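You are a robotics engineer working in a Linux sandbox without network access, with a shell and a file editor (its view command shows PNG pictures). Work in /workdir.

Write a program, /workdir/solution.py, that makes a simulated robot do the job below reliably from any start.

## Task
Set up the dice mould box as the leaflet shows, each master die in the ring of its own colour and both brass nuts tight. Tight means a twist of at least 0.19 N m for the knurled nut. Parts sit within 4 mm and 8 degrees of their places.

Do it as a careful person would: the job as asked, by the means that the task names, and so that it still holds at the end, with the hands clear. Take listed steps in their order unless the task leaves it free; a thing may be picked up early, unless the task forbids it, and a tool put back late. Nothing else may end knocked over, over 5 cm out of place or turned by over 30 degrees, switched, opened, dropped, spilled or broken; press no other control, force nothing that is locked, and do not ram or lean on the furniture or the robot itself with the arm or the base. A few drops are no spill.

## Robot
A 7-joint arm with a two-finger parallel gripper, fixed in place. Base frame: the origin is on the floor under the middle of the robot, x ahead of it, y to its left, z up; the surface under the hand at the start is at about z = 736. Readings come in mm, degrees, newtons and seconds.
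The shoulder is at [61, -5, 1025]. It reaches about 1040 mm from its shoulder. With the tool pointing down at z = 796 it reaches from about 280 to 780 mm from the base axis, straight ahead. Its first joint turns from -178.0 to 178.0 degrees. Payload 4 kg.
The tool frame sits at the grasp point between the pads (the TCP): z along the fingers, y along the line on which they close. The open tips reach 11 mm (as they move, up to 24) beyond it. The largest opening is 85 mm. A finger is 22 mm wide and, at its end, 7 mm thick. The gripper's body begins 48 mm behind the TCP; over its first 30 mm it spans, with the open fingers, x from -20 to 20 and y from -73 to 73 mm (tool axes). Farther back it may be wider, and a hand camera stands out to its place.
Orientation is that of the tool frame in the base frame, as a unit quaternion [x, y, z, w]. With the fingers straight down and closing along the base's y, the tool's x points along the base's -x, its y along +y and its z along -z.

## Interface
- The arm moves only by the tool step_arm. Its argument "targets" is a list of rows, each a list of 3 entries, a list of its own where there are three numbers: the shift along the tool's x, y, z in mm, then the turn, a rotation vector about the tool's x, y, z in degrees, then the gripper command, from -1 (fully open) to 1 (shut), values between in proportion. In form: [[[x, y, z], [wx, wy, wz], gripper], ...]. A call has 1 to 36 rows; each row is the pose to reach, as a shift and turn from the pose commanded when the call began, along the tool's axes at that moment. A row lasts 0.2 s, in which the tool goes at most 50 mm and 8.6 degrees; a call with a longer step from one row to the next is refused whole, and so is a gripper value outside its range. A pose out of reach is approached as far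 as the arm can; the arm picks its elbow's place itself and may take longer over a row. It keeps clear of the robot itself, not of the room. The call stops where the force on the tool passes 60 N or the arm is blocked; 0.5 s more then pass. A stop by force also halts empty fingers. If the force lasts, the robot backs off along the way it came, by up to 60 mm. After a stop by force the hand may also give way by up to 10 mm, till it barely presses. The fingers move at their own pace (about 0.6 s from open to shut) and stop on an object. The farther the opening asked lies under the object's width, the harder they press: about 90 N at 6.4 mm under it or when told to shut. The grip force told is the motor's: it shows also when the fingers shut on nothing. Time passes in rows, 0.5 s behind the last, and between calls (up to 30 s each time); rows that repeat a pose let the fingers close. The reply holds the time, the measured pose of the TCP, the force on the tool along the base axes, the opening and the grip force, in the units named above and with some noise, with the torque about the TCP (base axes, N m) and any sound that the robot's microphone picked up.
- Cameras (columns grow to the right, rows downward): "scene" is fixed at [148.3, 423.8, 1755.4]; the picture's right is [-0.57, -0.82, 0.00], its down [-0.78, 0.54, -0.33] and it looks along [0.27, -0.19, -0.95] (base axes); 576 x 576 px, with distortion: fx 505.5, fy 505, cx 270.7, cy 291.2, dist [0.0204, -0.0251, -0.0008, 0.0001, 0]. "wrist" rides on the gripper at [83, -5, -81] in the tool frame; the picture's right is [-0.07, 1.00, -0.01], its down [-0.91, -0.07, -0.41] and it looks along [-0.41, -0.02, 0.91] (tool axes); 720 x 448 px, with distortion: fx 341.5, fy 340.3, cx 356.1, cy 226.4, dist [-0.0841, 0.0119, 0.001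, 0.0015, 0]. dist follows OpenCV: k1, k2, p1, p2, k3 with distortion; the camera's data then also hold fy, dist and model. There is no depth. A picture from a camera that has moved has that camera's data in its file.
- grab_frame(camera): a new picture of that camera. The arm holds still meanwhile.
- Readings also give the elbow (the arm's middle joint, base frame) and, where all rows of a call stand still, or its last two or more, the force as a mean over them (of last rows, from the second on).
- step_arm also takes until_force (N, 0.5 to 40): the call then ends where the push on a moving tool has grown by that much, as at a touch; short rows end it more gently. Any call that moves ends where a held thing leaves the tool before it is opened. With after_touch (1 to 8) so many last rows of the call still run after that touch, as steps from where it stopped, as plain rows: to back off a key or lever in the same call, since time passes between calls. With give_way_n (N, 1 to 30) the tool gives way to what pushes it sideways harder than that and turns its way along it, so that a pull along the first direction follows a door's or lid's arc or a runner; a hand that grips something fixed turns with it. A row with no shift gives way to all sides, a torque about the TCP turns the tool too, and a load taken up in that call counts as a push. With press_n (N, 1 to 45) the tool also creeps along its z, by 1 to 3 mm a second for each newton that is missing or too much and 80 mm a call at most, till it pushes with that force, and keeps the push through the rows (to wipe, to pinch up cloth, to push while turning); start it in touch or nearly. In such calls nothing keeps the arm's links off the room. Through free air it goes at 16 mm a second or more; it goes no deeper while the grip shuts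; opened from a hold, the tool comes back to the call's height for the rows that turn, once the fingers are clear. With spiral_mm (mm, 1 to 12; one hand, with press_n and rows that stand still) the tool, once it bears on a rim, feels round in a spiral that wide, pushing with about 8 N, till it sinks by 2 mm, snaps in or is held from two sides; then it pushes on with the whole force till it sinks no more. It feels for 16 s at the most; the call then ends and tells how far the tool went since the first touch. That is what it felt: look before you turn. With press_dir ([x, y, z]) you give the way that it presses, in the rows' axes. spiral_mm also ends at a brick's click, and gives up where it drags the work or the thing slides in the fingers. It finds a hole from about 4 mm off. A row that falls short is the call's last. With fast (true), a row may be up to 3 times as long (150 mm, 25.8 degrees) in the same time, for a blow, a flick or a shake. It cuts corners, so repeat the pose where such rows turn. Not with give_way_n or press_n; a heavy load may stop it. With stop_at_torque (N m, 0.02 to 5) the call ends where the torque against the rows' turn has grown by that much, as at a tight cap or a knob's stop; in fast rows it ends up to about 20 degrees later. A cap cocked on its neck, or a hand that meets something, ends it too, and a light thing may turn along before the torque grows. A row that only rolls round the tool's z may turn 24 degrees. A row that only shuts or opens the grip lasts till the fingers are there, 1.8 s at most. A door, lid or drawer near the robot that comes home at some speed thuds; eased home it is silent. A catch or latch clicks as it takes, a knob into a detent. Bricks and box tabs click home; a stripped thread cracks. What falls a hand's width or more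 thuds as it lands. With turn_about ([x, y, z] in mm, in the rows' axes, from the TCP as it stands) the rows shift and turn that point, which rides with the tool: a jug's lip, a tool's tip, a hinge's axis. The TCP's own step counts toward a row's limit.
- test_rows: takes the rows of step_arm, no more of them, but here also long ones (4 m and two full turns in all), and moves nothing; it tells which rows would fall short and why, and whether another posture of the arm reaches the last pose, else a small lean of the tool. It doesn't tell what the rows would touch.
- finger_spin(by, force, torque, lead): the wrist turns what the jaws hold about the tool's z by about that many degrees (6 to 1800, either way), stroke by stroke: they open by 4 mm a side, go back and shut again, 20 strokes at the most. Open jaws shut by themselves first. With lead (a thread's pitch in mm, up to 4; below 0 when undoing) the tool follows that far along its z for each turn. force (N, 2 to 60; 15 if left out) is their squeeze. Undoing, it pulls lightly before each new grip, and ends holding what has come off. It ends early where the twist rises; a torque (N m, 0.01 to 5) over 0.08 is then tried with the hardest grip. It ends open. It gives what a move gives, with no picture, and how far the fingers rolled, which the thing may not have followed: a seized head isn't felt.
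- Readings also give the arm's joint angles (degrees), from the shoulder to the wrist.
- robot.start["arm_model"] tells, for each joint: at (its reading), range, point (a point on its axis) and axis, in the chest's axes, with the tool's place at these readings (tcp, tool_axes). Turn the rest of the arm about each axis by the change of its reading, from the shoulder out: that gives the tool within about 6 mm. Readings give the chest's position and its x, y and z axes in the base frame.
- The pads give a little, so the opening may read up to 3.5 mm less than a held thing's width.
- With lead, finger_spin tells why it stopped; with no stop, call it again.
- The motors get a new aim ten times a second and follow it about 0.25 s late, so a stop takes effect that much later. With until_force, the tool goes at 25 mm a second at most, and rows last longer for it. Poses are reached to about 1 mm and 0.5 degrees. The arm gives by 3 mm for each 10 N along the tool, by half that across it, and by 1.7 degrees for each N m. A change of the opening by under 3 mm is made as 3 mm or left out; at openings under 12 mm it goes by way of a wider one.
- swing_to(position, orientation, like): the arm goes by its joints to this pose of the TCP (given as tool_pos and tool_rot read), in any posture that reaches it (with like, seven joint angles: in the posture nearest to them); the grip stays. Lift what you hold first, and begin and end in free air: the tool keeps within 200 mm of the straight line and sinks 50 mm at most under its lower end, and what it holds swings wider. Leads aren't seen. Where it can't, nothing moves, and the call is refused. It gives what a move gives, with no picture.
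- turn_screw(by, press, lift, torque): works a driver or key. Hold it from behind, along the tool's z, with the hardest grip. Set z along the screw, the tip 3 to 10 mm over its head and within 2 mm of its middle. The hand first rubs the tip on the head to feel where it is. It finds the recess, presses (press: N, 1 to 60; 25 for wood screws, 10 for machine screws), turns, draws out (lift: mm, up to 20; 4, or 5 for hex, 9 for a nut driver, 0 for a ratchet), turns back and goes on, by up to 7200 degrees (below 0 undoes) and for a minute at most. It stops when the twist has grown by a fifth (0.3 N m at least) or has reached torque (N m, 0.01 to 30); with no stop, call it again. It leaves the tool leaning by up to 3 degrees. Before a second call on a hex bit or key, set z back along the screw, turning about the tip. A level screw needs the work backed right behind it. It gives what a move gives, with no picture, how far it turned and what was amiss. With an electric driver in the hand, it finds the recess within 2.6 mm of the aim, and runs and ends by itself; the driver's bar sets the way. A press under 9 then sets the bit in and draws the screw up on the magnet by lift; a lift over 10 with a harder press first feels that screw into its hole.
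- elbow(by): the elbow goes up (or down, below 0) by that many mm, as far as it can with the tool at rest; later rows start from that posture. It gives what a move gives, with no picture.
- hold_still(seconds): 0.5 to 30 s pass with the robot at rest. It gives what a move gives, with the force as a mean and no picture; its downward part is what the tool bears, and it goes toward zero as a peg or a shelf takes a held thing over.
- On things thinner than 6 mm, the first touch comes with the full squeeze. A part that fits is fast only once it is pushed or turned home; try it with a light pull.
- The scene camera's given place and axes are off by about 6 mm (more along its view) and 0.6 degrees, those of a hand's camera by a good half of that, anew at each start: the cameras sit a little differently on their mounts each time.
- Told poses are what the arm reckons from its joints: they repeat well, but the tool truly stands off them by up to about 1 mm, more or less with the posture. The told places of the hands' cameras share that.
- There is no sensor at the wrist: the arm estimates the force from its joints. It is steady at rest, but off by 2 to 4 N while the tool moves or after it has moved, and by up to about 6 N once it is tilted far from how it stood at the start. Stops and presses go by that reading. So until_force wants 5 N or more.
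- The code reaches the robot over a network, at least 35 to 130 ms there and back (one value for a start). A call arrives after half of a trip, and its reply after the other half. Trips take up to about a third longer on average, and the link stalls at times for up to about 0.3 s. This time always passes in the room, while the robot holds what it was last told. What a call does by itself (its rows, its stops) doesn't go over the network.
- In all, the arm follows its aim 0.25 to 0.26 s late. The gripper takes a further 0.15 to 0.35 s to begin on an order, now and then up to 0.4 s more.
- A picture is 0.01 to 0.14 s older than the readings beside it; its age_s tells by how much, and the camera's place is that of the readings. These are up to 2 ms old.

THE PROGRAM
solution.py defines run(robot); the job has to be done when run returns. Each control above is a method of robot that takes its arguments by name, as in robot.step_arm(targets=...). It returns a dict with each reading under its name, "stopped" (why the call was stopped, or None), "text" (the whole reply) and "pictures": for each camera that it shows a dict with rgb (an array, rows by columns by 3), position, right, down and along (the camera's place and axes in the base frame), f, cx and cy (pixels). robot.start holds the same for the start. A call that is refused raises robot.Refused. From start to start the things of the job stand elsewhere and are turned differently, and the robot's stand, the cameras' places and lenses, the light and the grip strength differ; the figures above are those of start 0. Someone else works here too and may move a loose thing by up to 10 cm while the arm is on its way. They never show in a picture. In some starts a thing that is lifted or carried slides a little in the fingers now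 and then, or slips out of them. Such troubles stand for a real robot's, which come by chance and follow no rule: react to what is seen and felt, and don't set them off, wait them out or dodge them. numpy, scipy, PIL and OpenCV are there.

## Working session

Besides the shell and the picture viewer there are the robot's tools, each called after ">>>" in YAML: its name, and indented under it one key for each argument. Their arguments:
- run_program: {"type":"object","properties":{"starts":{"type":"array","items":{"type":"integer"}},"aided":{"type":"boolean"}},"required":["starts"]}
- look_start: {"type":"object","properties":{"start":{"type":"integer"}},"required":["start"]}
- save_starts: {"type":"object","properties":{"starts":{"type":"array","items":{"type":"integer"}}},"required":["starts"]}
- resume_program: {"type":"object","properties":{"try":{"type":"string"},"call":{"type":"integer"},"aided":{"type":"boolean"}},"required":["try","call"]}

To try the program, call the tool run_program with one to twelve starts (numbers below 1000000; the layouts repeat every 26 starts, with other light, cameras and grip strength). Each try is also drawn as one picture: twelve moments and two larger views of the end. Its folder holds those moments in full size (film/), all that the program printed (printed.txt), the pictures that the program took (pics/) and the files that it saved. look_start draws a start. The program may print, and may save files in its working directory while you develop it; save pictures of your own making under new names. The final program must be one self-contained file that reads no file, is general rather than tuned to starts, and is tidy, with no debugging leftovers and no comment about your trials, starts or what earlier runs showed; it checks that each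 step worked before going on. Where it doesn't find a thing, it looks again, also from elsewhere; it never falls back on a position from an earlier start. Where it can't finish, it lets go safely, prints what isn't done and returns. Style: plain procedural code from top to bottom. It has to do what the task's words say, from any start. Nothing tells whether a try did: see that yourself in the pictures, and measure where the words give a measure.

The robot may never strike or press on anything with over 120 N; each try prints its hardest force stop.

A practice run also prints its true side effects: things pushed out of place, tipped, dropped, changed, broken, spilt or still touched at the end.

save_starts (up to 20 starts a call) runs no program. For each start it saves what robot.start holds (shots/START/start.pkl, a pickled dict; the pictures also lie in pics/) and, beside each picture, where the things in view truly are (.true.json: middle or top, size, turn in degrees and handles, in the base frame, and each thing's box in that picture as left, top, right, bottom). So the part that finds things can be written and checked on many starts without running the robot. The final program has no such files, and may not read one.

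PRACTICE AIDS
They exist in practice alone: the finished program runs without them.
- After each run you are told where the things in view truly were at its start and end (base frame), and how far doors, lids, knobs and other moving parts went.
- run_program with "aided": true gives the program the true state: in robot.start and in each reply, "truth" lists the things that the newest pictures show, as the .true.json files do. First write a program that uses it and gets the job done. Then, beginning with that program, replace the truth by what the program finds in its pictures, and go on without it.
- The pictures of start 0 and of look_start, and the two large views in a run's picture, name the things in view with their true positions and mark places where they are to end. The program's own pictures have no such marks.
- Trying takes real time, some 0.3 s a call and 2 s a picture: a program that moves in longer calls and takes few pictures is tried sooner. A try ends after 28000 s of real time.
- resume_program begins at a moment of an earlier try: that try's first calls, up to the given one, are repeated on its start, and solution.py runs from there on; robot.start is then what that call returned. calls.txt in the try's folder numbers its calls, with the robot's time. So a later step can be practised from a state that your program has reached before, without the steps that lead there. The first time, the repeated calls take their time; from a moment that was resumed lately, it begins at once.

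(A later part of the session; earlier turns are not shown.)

>>> run_program:
  starts: [0]
  aided: true

```text
start 0: the program ran to its end; ended at 34 s after 36 calls; force stops 0; side effects: none; picture: runs/004_start0/film.png
truly, at the start (base frame, mm): mould plate middle [489.0, 135.0, 776.0], turned 8.0 degrees; four-sided master die middle [554.0, 571.0, 753.0], turned -100.0 degrees; six-sided master die middle [359.0, 445.0, 757.0], turned 152.0 degrees; eight-sided master die middle [537.0, 638.0, 756.0], turned -30.0 degrees; ten-sided master die middle [340.0, 527.0, 756.0], turned -93.0 degrees; percentile master die middle [663.0, 478.0, 756.0], turned -70.0 degrees; twelve-sided master die middle [316.0, 360.0, 756.0], turned 20.0 degrees; twenty-sided master die middle [620.0, 536.0, 757.0], turned -162.0 degrees; register cone middle [299.0, 445.0, 747.0], turned -60.0 degrees; register cone middle [487.0, 388.0, 747.0], turned 69.0 degrees; register cone middle [489.0, 499.0, 747.0], turned 55.0 degrees; register cone middle [689.0, 445.0, 747.0], turned -21.0 degrees; short mould wall middle [539.0, -76.0, 766.0], turned -83.0 degrees; short mould wall middle [578.0, -72.0, 766.0], turned -83.0 degrees; long mould wall middle [617.0, -67.0, 766.0], turned -83.0 degrees; long mould wall middle [656.0, -63.0, 766.0], turned -83.0 degrees
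truly, at the end (base frame, mm): mould plate middle [489.0, 135.0, 776.0], turned 8.0 degrees; four-sided master die middle [554.0, 571.0, 753.0], turned -100.0 degrees; six-sided master die middle [359.0, 445.0, 757.0], turned 152.0 degrees; eight-sided master die middle [537.0, 638.0, 756.0], turned -30.0 degrees; ten-sided master die middle [340.0, 527.0, 756.0], turned -93.0 degrees; percentile master die middle [663.0, 478.0, 756.0], turned -70.0 degrees; twelve-sided master die middle [316.0, 360.0, 756.0], turned 20.0 degrees; twenty-sided master die middle [620.0, 536.0, 757.0], turned -162.0 degrees; register cone middle [299.0, 445.0, 747.0], turned -60.0 degrees; register cone middle [487.0, 388.0, 747.0], turned 69.0 degrees; register cone middle [489.0, 499.0, 747.0], turned 55.0 degrees; register cone middle [689.0, 445.0, 747.0], turned -21.0 degrees; short mould wall middle [539.0, -76.0, 766.0], turned -83.0 degrees; short mould wall middle [578.0, -72.0, 766.0], turned -83.0 degrees; long mould wall middle [617.0, -67.0, 766.0], turned -83.0 degrees; long mould wall middle [656.0, -63.0, 766.0], turned -83.0 degrees
100.0, 'tilt': 0, 'foot_top_z': [736.0, 769.0]}, {'name': 'six-sided master die', 'centre': [359.0, 445.0, 757.0], 'size': [22.0, 21.0, 41.0], 'yaw': 152.0, 'tilt': 0, 'foot_top_z': [736.0, 778.0]}, {'name': 'eight-sided master die', 'centre': [537.0, 638.0, 756.0], 'size': [21.0, 21.0, 40.0], 'yaw': -30.0, 'tilt': 0, 'foot_top_z': [736.0, 776.0]}, {'name': 'ten-sided master die', 'centre': [340.0, 527.0, 756.0], 'size': [21.0, 21.0, 38.0], 'yaw': -93.0, 'tilt': 0, 'foot_top_z': [736.0, 775.0]}, {'name': 'percentile master die', 'centre': [663.0, 478.0, 756.0], 'size': [21.0, 21.0, 38.0], 'yaw': -70.0, 'tilt': 0, 'foot_top_z': [736.0, 775.0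]}, {'name': 'twelve-sided master die', 'centre': [316.0, 360.0, 756.0], 'size': [21.0, 21.0, 39.0], 'yaw': 20.0, 'tilt': 0, 'foot_top_z': [736.0, 776.0]}, {'name': 'twenty-sided master die', 'centre': [620.0, 536.0, 757.0], 'size': [21.0, 21.0, 40.0], 'yaw': -162.0, 'tilt': 0, 'foot_top_z': [736.0, 777.0]}, {'name': 'register cone', 'centre': [299.0, 445.0, 747.0], 'size': [11.0, 11.0, 21.0], 'yaw': -60.0, 'tilt': 0, 'foot_top_z': [736.0, 757.0]}, {'name': 'register cone', 'centre': [487.0, 388.0, 747.0], 'size': [11.0, 11.0, 21.0], 'yaw': 69.0, 'tilt': 0, 'foot_top_z': [736.0, 757.0]}, {'name': 'register cone', 'centre': [489.0, 499.0, 747.0], 'size': [11.0, 11.0, 21.0], 'yaw': 55.0, 'tilt': 0, 'foot_top_z': [736.0, 757.0]}, {'name': 'register cone', 'centre': [689.0, 445.0, 747.0], 'size': [11.0, 11.0, 21.0], 'yaw': -21.0, 'tilt': 0, 'foot_top_z': [736.0, 757.0]}, {'name': 'short mould wall', 'centre': [539.0, -76.0, 766.0], 'size': [93.0, 5.0, 52.0], 'yaw': -83.0, 'tilt': 0, 'foot_top_z': [740.0, 793.0]}, {'name': 'short mould wall', 'centre': [578.0, -72.0, 766.0], 'size': [93.0, 5.0, 52.0], 'yaw': -83.0, 'tilt': 0, 'foot_top_z': [740.0, 793.0]}, {'name': 'long mould wall', 'centre': [617.0, -67.0, 766.0], 'size': [174.0, 5.0, 52.0], 'yaw': -83.0, 'tilt': 0, 'foot_top_z': [740.0, 793.0]}, {'name': 'long mould wall', 'centre': [656.0, -63.0, 766.0], 'size': [174.0, 5.0, 52.0], 'yaw': -83.0, 'tilt': 0, 'foot_top_z': [740.0, 793.0]}]
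move [343.9 465.6 834.2] err [-0.7  0.   0.7] [-0.04  0.11  0.28] None [] 0.68
move [335.4 433.  831.2] err [ 0.2 -0.2 -0.6] [ 0.18  0.35 -0.21] None [] 1.17
move [501.1 531.1 860.5] err [-0.   0.2 -0.2] [ 0.06 -0.23 -0.11] None [] 0.86
move [518.  546.6 822.2] err [0.3 0.2 0.3] [ 0.14 -0.03  0.13] None [] 0.69
move [604.9 405.4 825.7] err [-0.5 -0.6  0.4] [ 0.04 -0.01  0.04] None [] 0.82
```

```bash
cd /workdir; ls runs/004_start0 runs/004_start0/*/; cut -c1-400 runs/004_start0/printed.txt; head -5 runs/004_start0/calls.txt | cut -c1-300
cat > dev/mont.py <<'EOF'
import sys,cv2,numpy as np
def mont(ims,cols,out,scale=1.0):
    ims=[cv2.imread(i) if isinstance(i,str) else i for i in ims]
    h=max(i.shape[0] for i in ims);w=max(i.shape[1] for i in ims)
    ims=[cv2.copyMakeBorder(i,0,h-i.shape[0],0,w-i.shape[1],0) for i in ims]
    while len(ims)%cols: ims.append(ims[0]*0)
    m=np.vstack([np.hstack(ims[i:i+cols]) for i in range(0,len(ims),cols)])
    if scale!=1: m=cv2.resize(m,None,fx=scale,fy=scale,interpolation=cv2.INTER_AREA if scale<1 else cv2.INTER_CUBIC)
    cv2.imwrite(out,m)
if __name__=='__main__':
    mont(sys.argv[4:],int(sys.argv[2]),sys.argv[1],float(sys.argv[3]))
EOF
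f=($(ls runs/004_start0/pics/*wrist.png)); echo ${#f[@]}; python3 dev/mont.py m1.png 2 1.25 ${f[@]:1:6};  python3 dev/mont.py m2.png 2 1.25 ${f[@]:7:6};  python3 dev/mont.py m3.png 2 1.25 ${f[@]:13:6}
```

```text
runs/004_start0:
calls.txt
film
film.png
pics
printed.txt
solution.py

runs/004_start0/film/:
00_0s.png
01_7s.png
02_7s.png
03_12s.png
04_12s.png
05_20s.png
06_20s.png
07_25s.png
08_25s.png
09_31s.png
10_31s.png
11_34s.png

runs/004_start0/pics/:
000_scene.json
000_scene.png
000_wrist.json
000_wrist.png
002_wrist.json
002_wrist.png
004_wrist.json
004_wrist.png
007_wrist.json
007_wrist.png
009_wrist.json
009_wrist.png
011_wrist.json
011_wrist.png
013_wrist.json
013_wrist.png
016_wrist.json
016_wrist.png
018_wrist.json
018_wrist.png
020_wrist.json
020_wrist.png
022_wrist.json
022_wrist.png
025_wrist.json
025_wrist.png
027_wrist.json
027_wrist.png
030_wrist.json
030_wrist.png
032_wrist.json
032_wrist.png
034_wrist.json
034_wrist.png
037_wrist.json
037_wrist.png
039_wrist.json
039_wrist.png
041_wrist.json
041_wrist.png
[{'name': 'mould plate', 'centre': [489.0, 135.0, 776.0], 'size': [240.0, 128.0, 79.0], 'yaw': 8.0, 'tilt': 0, 'foot_top_z': [736.0, 815.0]}, {'name': 'four-sided master die', 'centre': [554.0, 571.0, 753.0], 'size': [21.0, 21.0, 33.0], 'yaw': -100.0, 'tilt': 0, 'foot_top_z': [736.0, 769.0]}, {'name': 'six-sided master die', 'centre': [359.0, 445.0, 757.0], 'size': [22.0, 21.0, 41.0], 'yaw': 152.0
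['Refused', '__class__', '__copy__', '__deepcopy__', '__delattr__', '__dict__', '__dir__', '__doc__', '__eq__', '__firstlineno__', '__format__', '__ge__', '__getattr__', '__getattribute__', '__getstate__', '__gt__', '__hash__', '__init__', '__init_subclass__', '__le__', '__lt__', '__module__', '__ne__', '__new__', '__reduce__', '__reduce_ex__', '__repr__', '__setattr__', '__sizeof__', '__static_at
move [516.1 146.3 974.6] err [-0.2  0.5  0.1] [-0.07  0.19 -0.25] None [] 1.11
clock: 2.3
tool_pos: [515.9, 146.8, 974.7]
tool_rot: [0.002, 0.985, -0.001, -0.172]
force: [1.9, -0.1, -0.7]
torque: [-0.24, 0.22, 0.19]
gripper_width: 85.1
grip_force: 0.1
joint angles: [34.8, 45.1, 43.8, 64.6, -28.1, 100.6, -175.6]
elbow: [311.0, 166.0, 1318.9]
joints allow a turn about the tool's z of: [10.0, -360.0]
chest position: [-0.1, 0.0, 1024.9]
chest axes: [[1.0, 0.0001, 0.0], [-0.0001, 1.0, 0.0], [0.0, 0.0, 1.0]]
move [523.1 144.4 874.8] err [ 0.2 -0.3 -0.4] [ 0.25 -0.28 -0.07] None [] 0.66
taken
[{'name': 'mould plate', 'centre': [489.0, 135.0, 776.0], 'size': [240.0, 128.0, 79.0], 'yaw': 8.0, 'tilt': 0, 'foot_top_z': [736.0, 815.0]}, {'name': 'four-sided master die', 'centre': [554.0, 571.0, 753.0], 'size': [21.0, 21.0, 33.0], 'yaw': -100.0, 'tilt': 0, 'foot_top_z': [736.0, 769.0]}, {'name': 'six-sided master die', 'centre': [359.0, 445.0, 757.0], 'size': [22.0, 21.0, 41.0], 'yaw': 152.0
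move [462.4 107.3 864.1] err [ 0.4 -1.2  0.5] [-0.31  0.06  0.2 ] None [] 1.25
move [657.2 209.9 906.4] err [-0.4  1.8 -0.4] [-0.23 -0.23  0.23] None [] 1.15
[{'name': 'mould plate', 'centre': [489.0, 135.0, 776.0], 'size': [240.0, 128.0, 79.0], 'yaw': 8.0, 'tilt': 0, 'foot_top_z': [736.0, 815.0]}, {'name': 'four-sided master die', 'centre': [554.0, 571.0, 753.0], 'size': [21.0, 21.0, 33.0], 'yaw': -100.0, 'tilt': 0, 'foot_top_z': [736.0, 769.0]}, {'name': 'six-sided master die', 'centre': [359.0, 445.0, 757.0], 'size': [22.0, 21.0, 41.0], 'yaw': 152.0
move [656.7 242.  860.4] err [  0.5 -24.3  37. ] [  7.31 -15.65  41.1 ] None [] 0.69
move [ 745.4  311.3 1065.1] err [ -79.7  -82.  -149.9] [ -3.41 -23.88  -6.5 ] None [] 0.48
move [ 834.4  389.2 1000.5] err [-167.8 -158.3  -84.2] [ -3.52 -23.43  -5.99] None [] 0.43
move [ 834.4  229.2 1000.5] err [-151.8    3.2  -75.8] [ -2.58 -21.14  -5.16] None [] 0.42
move [577.2 -60.1 916.4] err [-1.1 -0.4  0. ] [-0.34  0.11 -0.23] None [] 1.13
move [566.8 -61.2 856. ] err [-0.2  0.5  0.5] [0.27 0.04 0.19] None [] 0.72
move [602.8 -56.1 889. ] err [-4.8  0.1 -5.4] [1.11 2.14 7.64] None [] 1.3
move [ 336.5  211.8 1007.7] err [0.3 0.7 0.2] [0.11 0.11 0.  ] None [] 1.29
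move [316.8 440.9 916.4] err [ 0.9 -0.2 -1. ] [-0.23 -0.34 -0.33] None [] 1.05
[{'name': 'mould plate', 'centre': [489.0, 135.0, 776.0], 'size': [240.0, 128.0, 79.0], 'yaw': 8.0, 'tilt': 0, 'foot_top_z': [736.0, 815.0]}, {'name': 'four-sided master die', 'centre': [554.0, 571.0, 753.0], 'size': [21.0, 21.0, 33.0], 'yaw': -100.0, 'tilt': 0, 'foot_top_z': [736.0, 769.0]}, {'name': 'six-sided master die', 'centre': [359.0, 445.0, 757.0], 'size': [22.0, 21.0, 41.0], 'yaw': 152.0
move [343.9 465.6 834.2] err [-0.7  0.   0.7] [-0.04  0.11  0.28] None [] 0.68
move [335.4 433.  831.2] err [ 0.2 -0.2 -0.6] [ 0.18  0.35 -0.21] None [] 1.17
move [501.1 531.1 860.5] err [-0.   0.2 -0.2] [ 0.06 -0.23 -0.11] None [] 0.86
move [518.  546.6 822.2] err [0.3 0.2 0.3] [ 0.14 -0.03  0.13] None [] 0.69
move [604.9 405.4 825.7] err [-0.5 -0.6  0.4] [ 0.04 -0.01  0.04] None [] 0.82
1 2.3 s step_arm
2 2.4 s grab_frame
3 3.8 s step_arm
4 3.8 s grab_frame
5 6.5 s step_arm
19
```

View /workdir/m1.png

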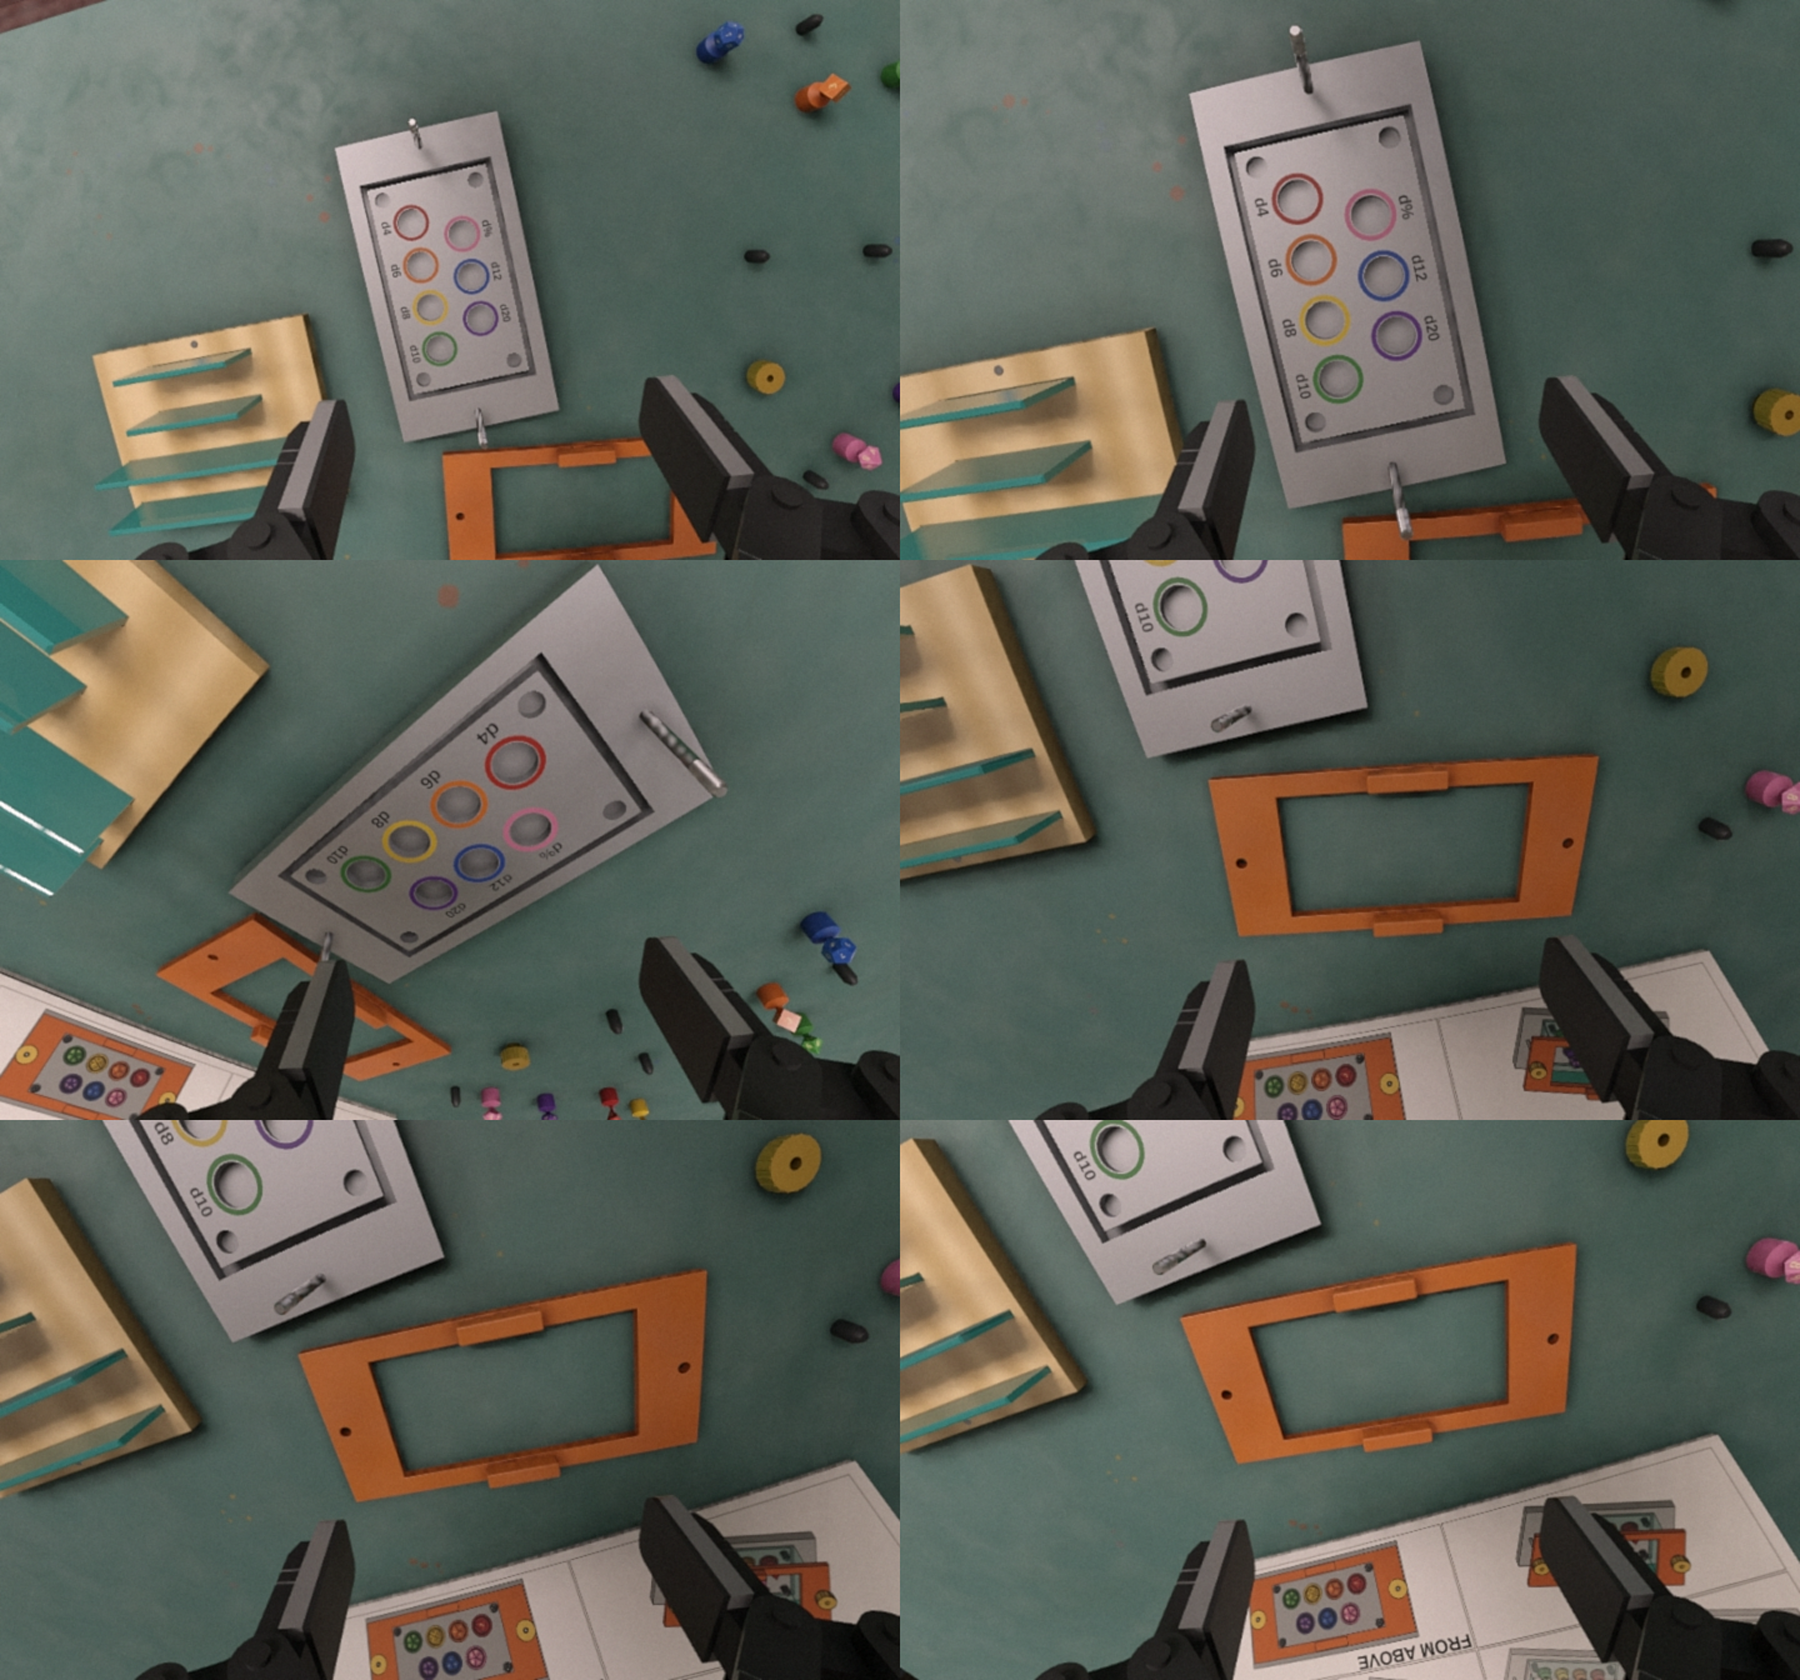

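View /workdir/m2.png

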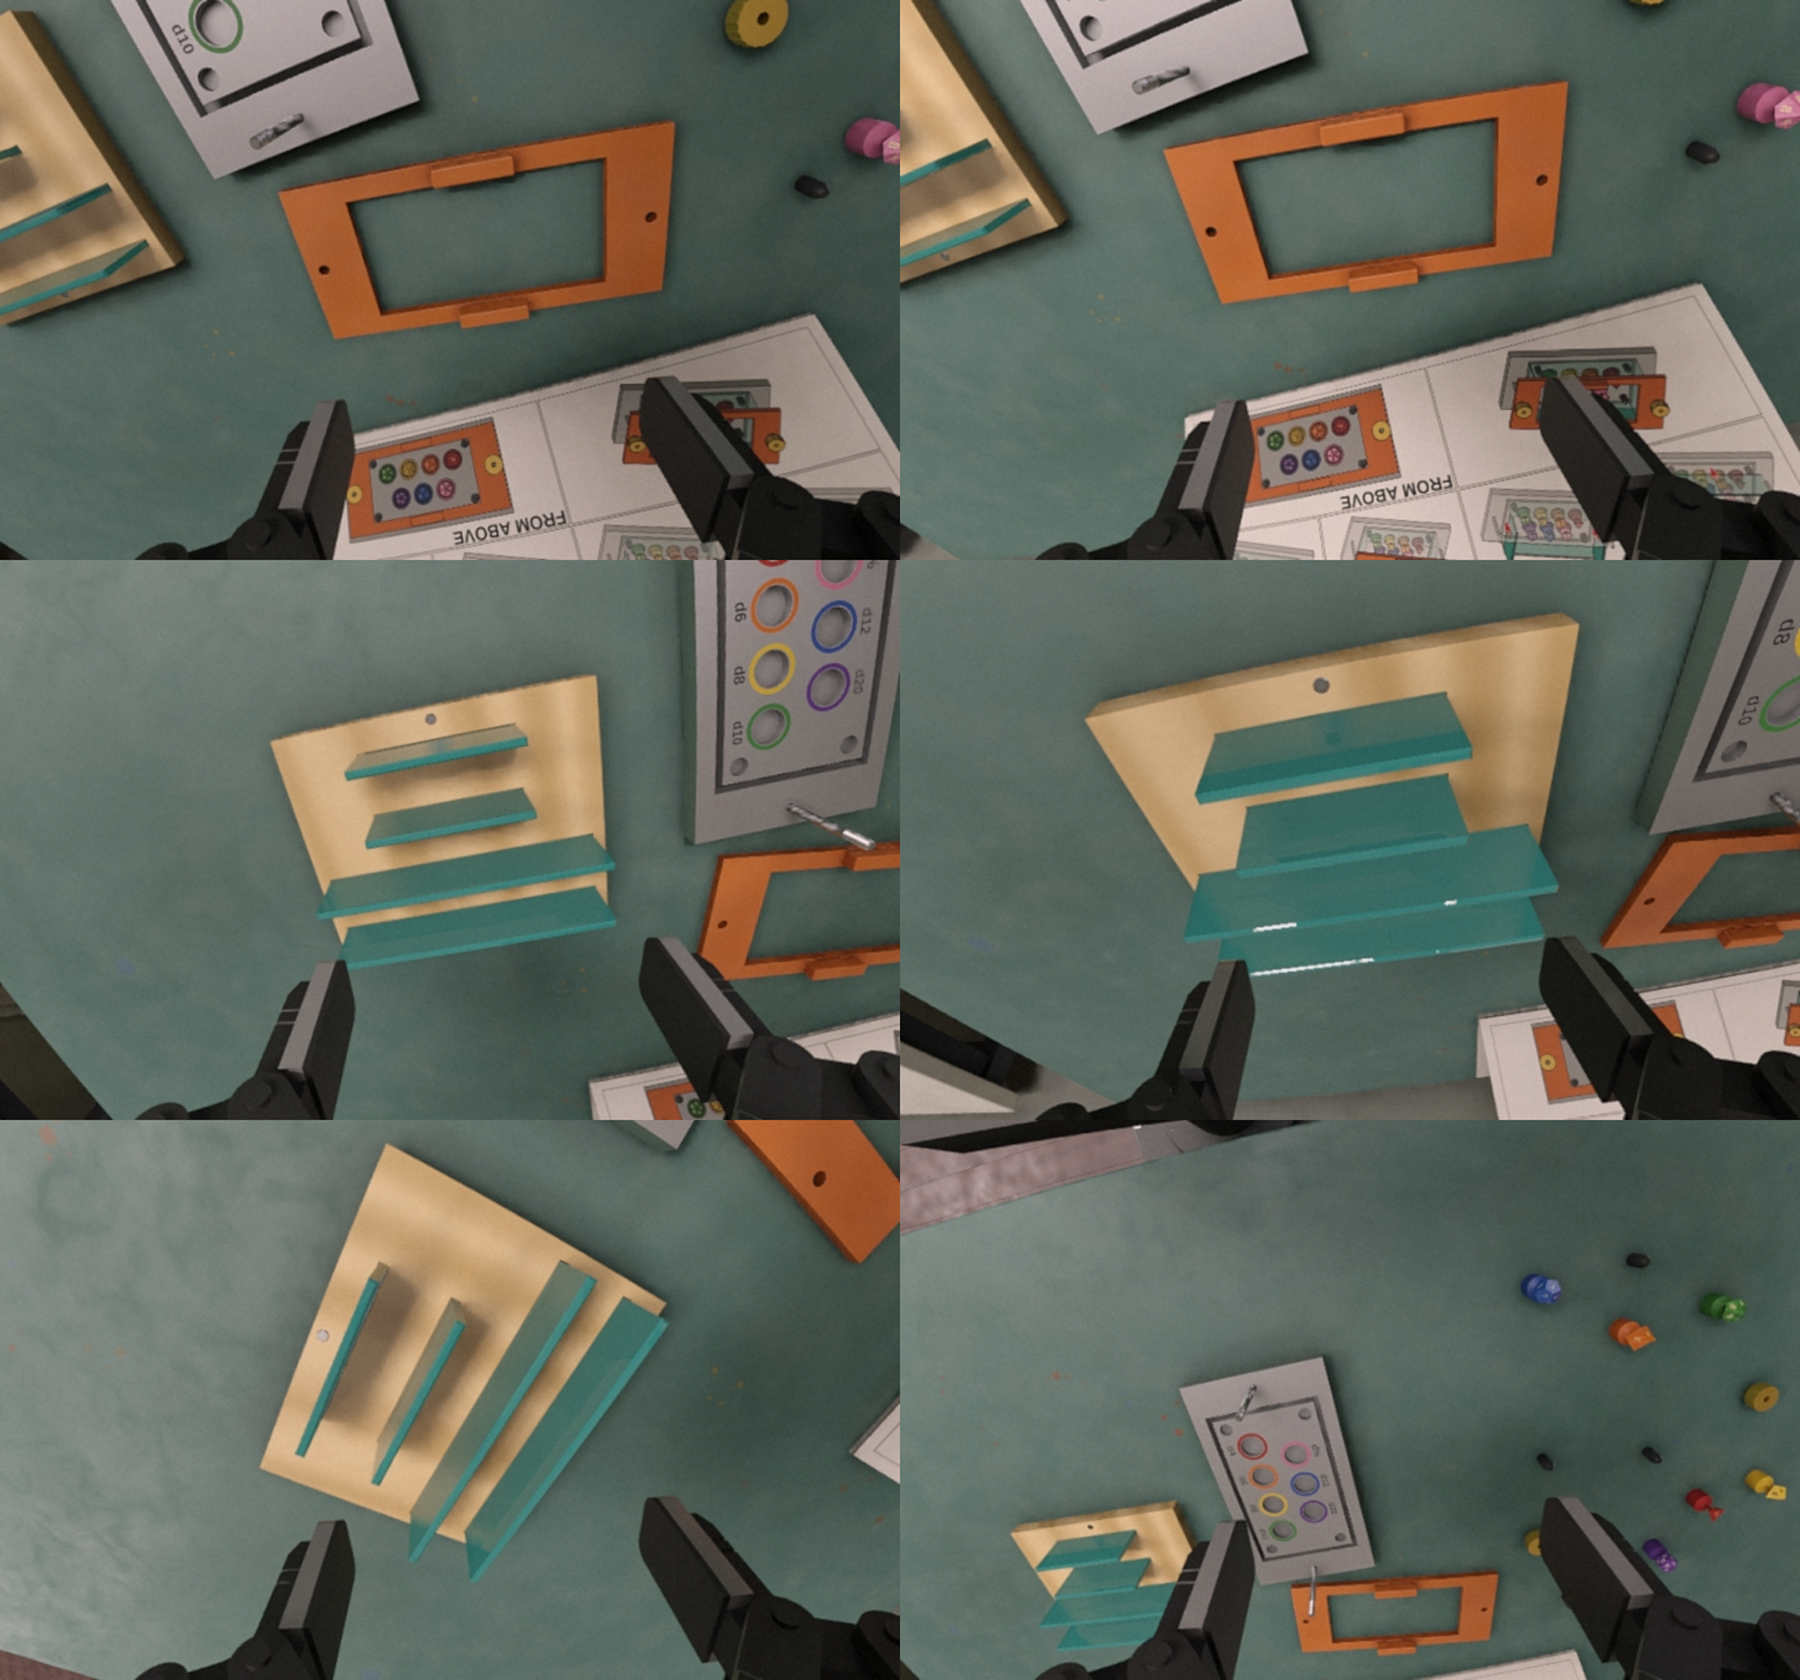

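View /workdir/m3.png

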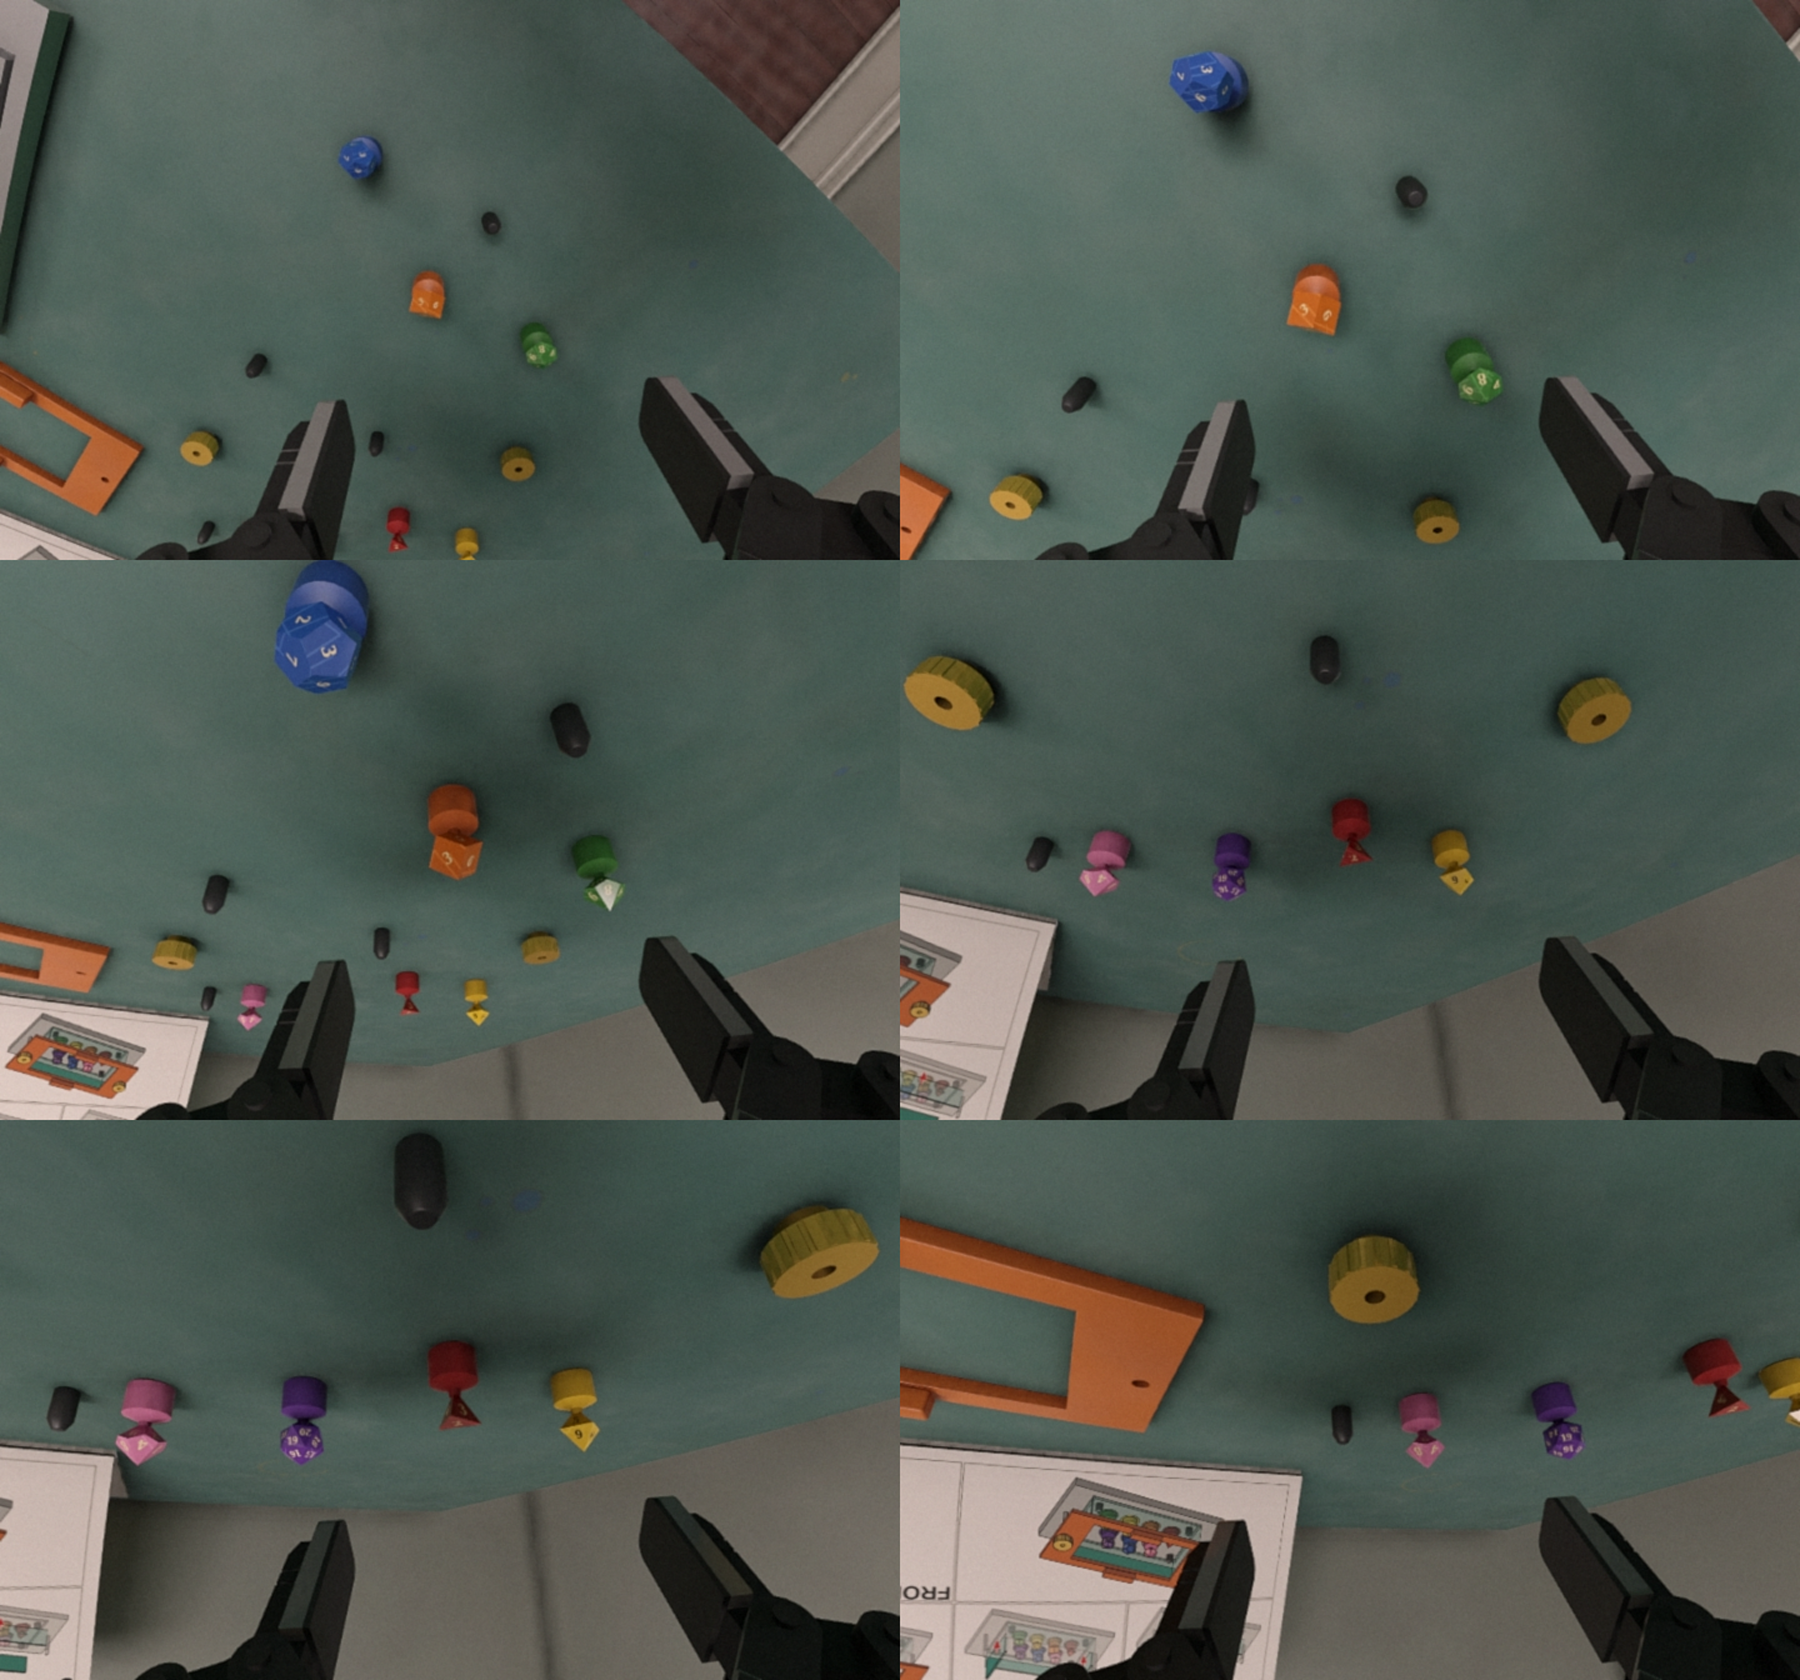

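```bash
cd /workdir; grep -o "'name': '[a-z -]*'" runs/004_start0/printed.txt | sort | uniq -c
cat > dev/lib0.py <<'EOF'
import numpy as np, time, pickle
from scipy.spatial.transform import Rotation as Rot
S={}
SH=np.array([60.,0])
def wrap(a): return (a+180)%360-180
def pose():
    r=S['r']; return np.array(r['tool_pos'],float), Rot.from_quat(r['tool_rot']).as_matrix()
def hand(h,t=0):
    return Rot.from_euler('ZY',[h,-t],degrees=True).as_matrix()@np.diag([1.,-1,-1])
def az(p): return np.degrees(np.arctan2(p[1]-SH[1],p[0]-SH[0]))
def ht(R):
    h=np.degrees(np.arctan2(R[0,1],-R[1,1])); t=np.degrees(np.arctan2(R[2,0],-R[2,2])); return h,t
def rep(tag=''):
    r=S['r'];p,R=pose()
    print(tag,'p',np.round(p,1),'ht',np.round(ht(R),2),'roll',round(np.degrees(R[2,1]),2),'F',r['force'],'T',r['torque'],'w',r['gripper_width'],r['grip_force'],r['stopped'],'t',r['clock'])
def step(robot,rows,**k):
    S['r']=robot.step_arm(targets=[[list(map(float,a)),list(map(float,b)),float(g)] for a,b,g in rows],**k); return S['r']
def move(robot,p,h,t=0,g=None,v=40,**k):
    if g is not None: S['g']=g
    g=S.get('g',-1)
    p=np.array(p,float);p0,R0=pose();h0,t0=ht(R0)
    a0,a1=az(p0),az(p);r0,r1=np.linalg.norm(p0[:2]-SH),np.linalg.norm(p[:2]-SH)
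    h0=a0+wrap(h0-a0);h1=a1+wrap(h-a1)
    L=np.linalg.norm([r1-r0,max(r0,r1)*np.radians(a1-a0),p[2]-p0[2]])
    n=int(max(L/v,np.hypot(h1-h0,t-t0)/7.5))+1
    P=[]
    for i in range(1,n+1):
        u=i/n;a=np.radians(a0+(a1-a0)*u);r=r0+(r1-r0)*u
        P.append((np.array([SH[0]+r*np.cos(a),SH[1]+r*np.sin(a),p0[2]+(p[2]-p0[2])*u]),hand(h0+(h1-h0)*u,t0+(t-t0)*u)))
    for i in range(0,n,36):
        p0,R0=pose()
        step(robot,[(R0.T@(q-p0),Rot.from_matrix(R0.T@R).as_rotvec(degrees=True),g) for q,R in P[i:i+36]],**k)
    p1,R1=pose()
    S['err']=(np.round(p1-p,2),np.round(Rot.from_matrix(R1.T@hand(h,t)).as_rotvec(degrees=True),2))
    if S.get('v',1): print('move',np.round(p,1),round(h),t,'err',*S['err'],S['r']['stopped'],S['r']['joint angles'],S['r']['force'])
CP=np.array([83,-5,-81.]);CA=np.array([-.407,-.019,.913])
def snap(robot,tag=''):
    r=robot.grab_frame(camera='wrist')
    S.setdefault('log',[]).append((tag,{k:v for k,v in r.items()},S['r']))
    return r
def look(robot,pt,dist,h=0,t=0,tag=''):
    move(robot,np.array(pt)-hand(h,t)@(CP+CA*dist),h,t)
    return snap(robot,tag)
def dump(): pickle.dump(S.get('log',[]),open('log.pkl','wb'))
def begin(robot):
    S['r']=robot.start
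    p,R=pose();a=az(p)
    S['r']=robot.swing_to(position=[p[0],p[1],1080],orientation=list(Rot.from_matrix(hand(a,15)).as_quat()),like=[a,20,0,80,0,70,0])
    print(S['r']['text'])
EOF
cat dev/lib0.py > solution.py; cat >> solution.py <<'EOF'
def run(robot):
    begin(robot)
    for a in (-80,-40,0,40,80):
        move(robot,[60+500*np.cos(np.radians(a)),500*np.sin(np.radians(a)),1150],a,30); snap(robot,'sweep')
    robot.grab_frame(camera='scene')
    look(robot,[930,270,860],380,0,65,'leaf')
    look(robot,[900,270,820],260,0,65,'leaf')
    look(robot,[860,170,780],160,0,60,'leaf')
    move(robot,[550,135,950],0,20)
    for h,t,d in [(0,24,260),(90,24,220),(150,0,230),(60,0,230),(-30,45,230),(-82,24,170),(-130,0,230),(-82,0,230),(8,-10,240)]:
        r=look(robot,[489,135,752],d,h,t,'plate')
    print(r.keys())
    for i in range(4): move(robot,[500,100,900],0,0)
    for i in range(4): move(robot,[500.5,100,900],0,0)
    for i in range(3): move(robot,[500.5,100.3,900],0,0)
    for g in (-.5,0,.3,.5,.7,.85,1,-1):
        step(robot,[([0,0,0],[0,0,0],g)]);rep('g %s'%g);snap(robot,'grip')
    for h,t,d in [(0,24,250),(90,0,240),(-90,0,240),(0,50,220)]:
        look(robot,[680,200,742],d,h,t,'frame')
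    move(robot,[600,-70,950],0,20)
    for h,t,d in [(7,24,260),(97,24,230),(97,0,230),(-83,0,230),(-83,40,230),(-30,20,230)]:
        look(robot,[598,-70,760],d,h,t,'rack')
    move(robot,[359,445,950],50,20)
    for h,t,d in [(50,24,170),(50,0,170),(0,-25,170),(-60,-25,170)]:
        look(robot,[359,445,756],d,h,t,'die')
    dump()
EOF
```

```text
      4 'name': 'eight-sided master die'
      4 'name': 'four-sided master die'
      8 'name': 'long mould wall'
      4 'name': 'mould plate'
      4 'name': 'percentile master die'
     16 'name': 'register cone'
      8 'name': 'short mould wall'
      4 'name': 'six-sided master die'
      4 'name': 'ten-sided master die'
      4 'name': 'twelve-sided master die'
      4 'name': 'twenty-sided master die'
```

>>> run_program:
  starts: [0]

```text
start 0: the program ran to its end; ended at 123 s after 94 calls; force stops 0; side effects: none; picture: runs/005_start0/film.png
truly, at the start (base frame, mm): mould plate middle [489.0, 135.0, 776.0], turned 8.0 degrees; four-sided master die middle [554.0, 571.0, 753.0], turned -100.0 degrees; six-sided master die middle [359.0, 445.0, 757.0], turned 152.0 degrees; eight-sided master die middle [537.0, 638.0, 756.0], turned -30.0 degrees; ten-sided master die middle [340.0, 527.0, 756.0], turned -93.0 degrees; percentile master die middle [663.0, 478.0, 756.0], turned -70.0 degrees; twelve-sided master die middle [316.0, 360.0, 756.0], turned 20.0 degrees; twenty-sided master die middle [620.0, 536.0, 757.0], turned -162.0 degrees; register cone middle [299.0, 445.0, 747.0], turned -60.0 degrees; register cone middle [487.0, 388.0, 747.0], turned 69.0 degrees; register cone middle [489.0, 499.0, 747.0], turned 55.0 degrees; register cone middle [689.0, 445.0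, 747.0], turned -21.0 degrees; short mould wall middle [539.0, -76.0, 766.0], turned -83.0 degrees; short mould wall middle [578.0, -72.0, 766.0], turned -83.0 degrees; long mould wall middle [617.0, -67.0, 766.0], turned -83.0 degrees; long mould wall middle [656.0, -63.0, 766.0], turned -83.0 degrees
truly, at the end (base frame, mm): mould plate middle [489.0, 135.0, 776.0], turned 8.0 degrees; four-sided master die middle [554.0, 571.0, 753.0], turned -100.0 degrees; six-sided master die middle [359.0, 445.0, 757.0], turned 152.0 degrees; eight-sided master die middle [537.0, 638.0, 756.0], turned -30.0 degrees; ten-sided master die middle [340.0, 527.0, 756.0], turned -93.0 degrees; twelve-sided master die middle [316.0, 360.0, 756.0], turned 20.0 degrees; twenty-sided master die middle [620.0, 536.0, 757.0], turned -162.0 degrees; register cone middle [299.0, 445.0, 747.0], turned -60.0 degrees; register cone middle [489.0, 499.0, 747.0], turned 55.0 degrees; short mould wall middle [539.0, -76.0, 766.0], turned -83.0 degrees; short mould wall middle [578.0, -72.0, 766.0], turned -83.0 degrees; long mould wall middle [617.0, -67.0, 766.0], turned -83.0 degrees; long mould wall middle [656.0, -63.0, 766.0], turned -83.0 degrees; clamp frame middle [692.0, 236.0, 746.0], turned -90.0 degrees; knurled nut middle [431.0, 599.0, 745.0], turned 173.0 degrees; knurled nut middle [588.0, 392.0, 745.0], turned 31.0 degrees
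0.9 100.4 900.1] ht [ 0.23 -0.23] roll -0.34 F [1.9, 0.4, 0.5] T [-0.04, 0.2, 0.05] w 0.0 71.9 None t 79.9
g -1 p [500.9 100.4 900.1] ht [ 0.23 -0.23] roll -0.34 F [1.8, 0.4, 0.5] T [-0.04, 0.19, 0.04] w 85.1 0.1 None t 81.5
move [637.2 190.2 884.1] 0 24 err [ 0.06 -0.55 -0.65] [0.29 0.21 0.3 ] None [8.2, 38.5, -23.3, 92.5, 43.2, 36.5, -56.0] [1.3, -2.7, -0.1]
move [689.6 214.7 880.1] 90 0 err [0.14 0.02 0.68] [-0.   -0.16 -0.16] None [5.1, 65.0, -50.5, 41.6, 44.3, 86.1, 54.0] [0.1, -1.8, 1.0]
move [670.4 185.3 880.1] -90 0 err [-0.24  0.58  0.48] [-0.32  0.16 -0.  ] None [9.3, 54.3, -19.4, 53.3, 16.2, 74.3, -115.2] [1.0, -1.8, -0.6]
move [592.4 190.8 824.1] 0 50 err [-0.49 -0.62 -0.05] [ 0.   -0.05  0.  ] None [25.6, 44.1, -9.8, 125.0, 136.7, 45.3, -163.3] [1.7, -3.2, 1.7]
move [600. -70. 950.] 0 20 err [ 1.2  1.5 -0.5] [0.23 0.08 0.04] None [19.1, 28.1, 41.2, 98.6, 145.9, -44.3, -142.9] [1.4, -2.1, 0.8]
move [556.8 -85.1 912.1] 7 24 err [-0.07 -0.02  0.26] [-0.17 -0.18  0.12] None [1.9, 23.0, 23.0, 112.6, 139.4, -29.6, -122.2] [2.4, -1.7, 0.0]
move [ 612.5 -111.3  882.2] 97 24 err [ 0.19 -0.59 -0.55] [-0.11  0.11 -0.31] None [-21.8, 51.0, 1.9, 62.4, 157.7, -80.1, -53.6] [0.3, 0.3, 1.6]
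move [606.  -58.3 889. ] 97 0 err [-0.01 -0.37  1.51] [0.16 0.01 0.13] None [8.9, 41.6, 27.4, 78.7, 160.1, -64.2, -61.8] [1.1, -0.4, 0.3]
move [590.  -81.7 889. ] -83 0 err [ 1.81  3.47 -0.39] [ 0.24  0.1  28.74] None [24.9, 84.6, 117.0, 81.9, 92.1, -117.5, -175.3] [1.5, -1.3, 0.2]
move [579.6   3.1 865.6] -83 40 err [ 12.21 -81.49  23.37] [-9.88 39.32 27.61] None [24.8, 84.5, 116.9, 81.9, 92.2, -117.5, -175.3] [1.3, -1.3, 0.0]
move [563.7 -61.  884.8] -30 20 err [ 0.06 -0.76  0.26] [ 0.13 -0.06 -0.11] None [42.9, 82.6, 114.6, 109.9, 93.1, -94.5, -141.5] [0.6, -1.9, 0.4]
move [359. 445. 950.] 50 20 err [-1.7  0.7  1.4] [ 0.47 -0.12  0.09] None [102.3, 72.1, 113.6, 100.9, 96.8, -96.2, -127.3] [1.3, -1.8, -0.4]
move [337.8 406.9 818.2] 50 24 err [ 0.31 -0.42 -0.88] [-0.55 -0.1  -0.29] None [105.0, 84.0, 103.4, 122.4, 79.7, -89.5, -112.7] [1.7, -1.9, 1.5]
move [356.4 429.1 830.2] 50 0 err [ 0.07  1.17 -0.41] [0.21 0.35 0.05] None [93.8, 79.3, 99.0, 89.0, 101.0, -99.0, -133.0] [0.7, -1.8, -0.8]
move [377.8 436.8 829.1] 0 -25 err [-5.95 -3.97  0.71] [ 4.24 -6.56 12.24] None [78.0, 81.6, 96.5, 68.6, 96.5, -117.4, -175.2] [0.4, -0.7, 0.7]
move [361.3 424.6 829.1] -60 -25 err [9.7  7.34 0.61] [26.15 -5.3  67.48] None [78.1, 81.5, 96.5, 69.1, 96.5, -117.3, -175.3] [-0.1, 0.2, 0.2]
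```

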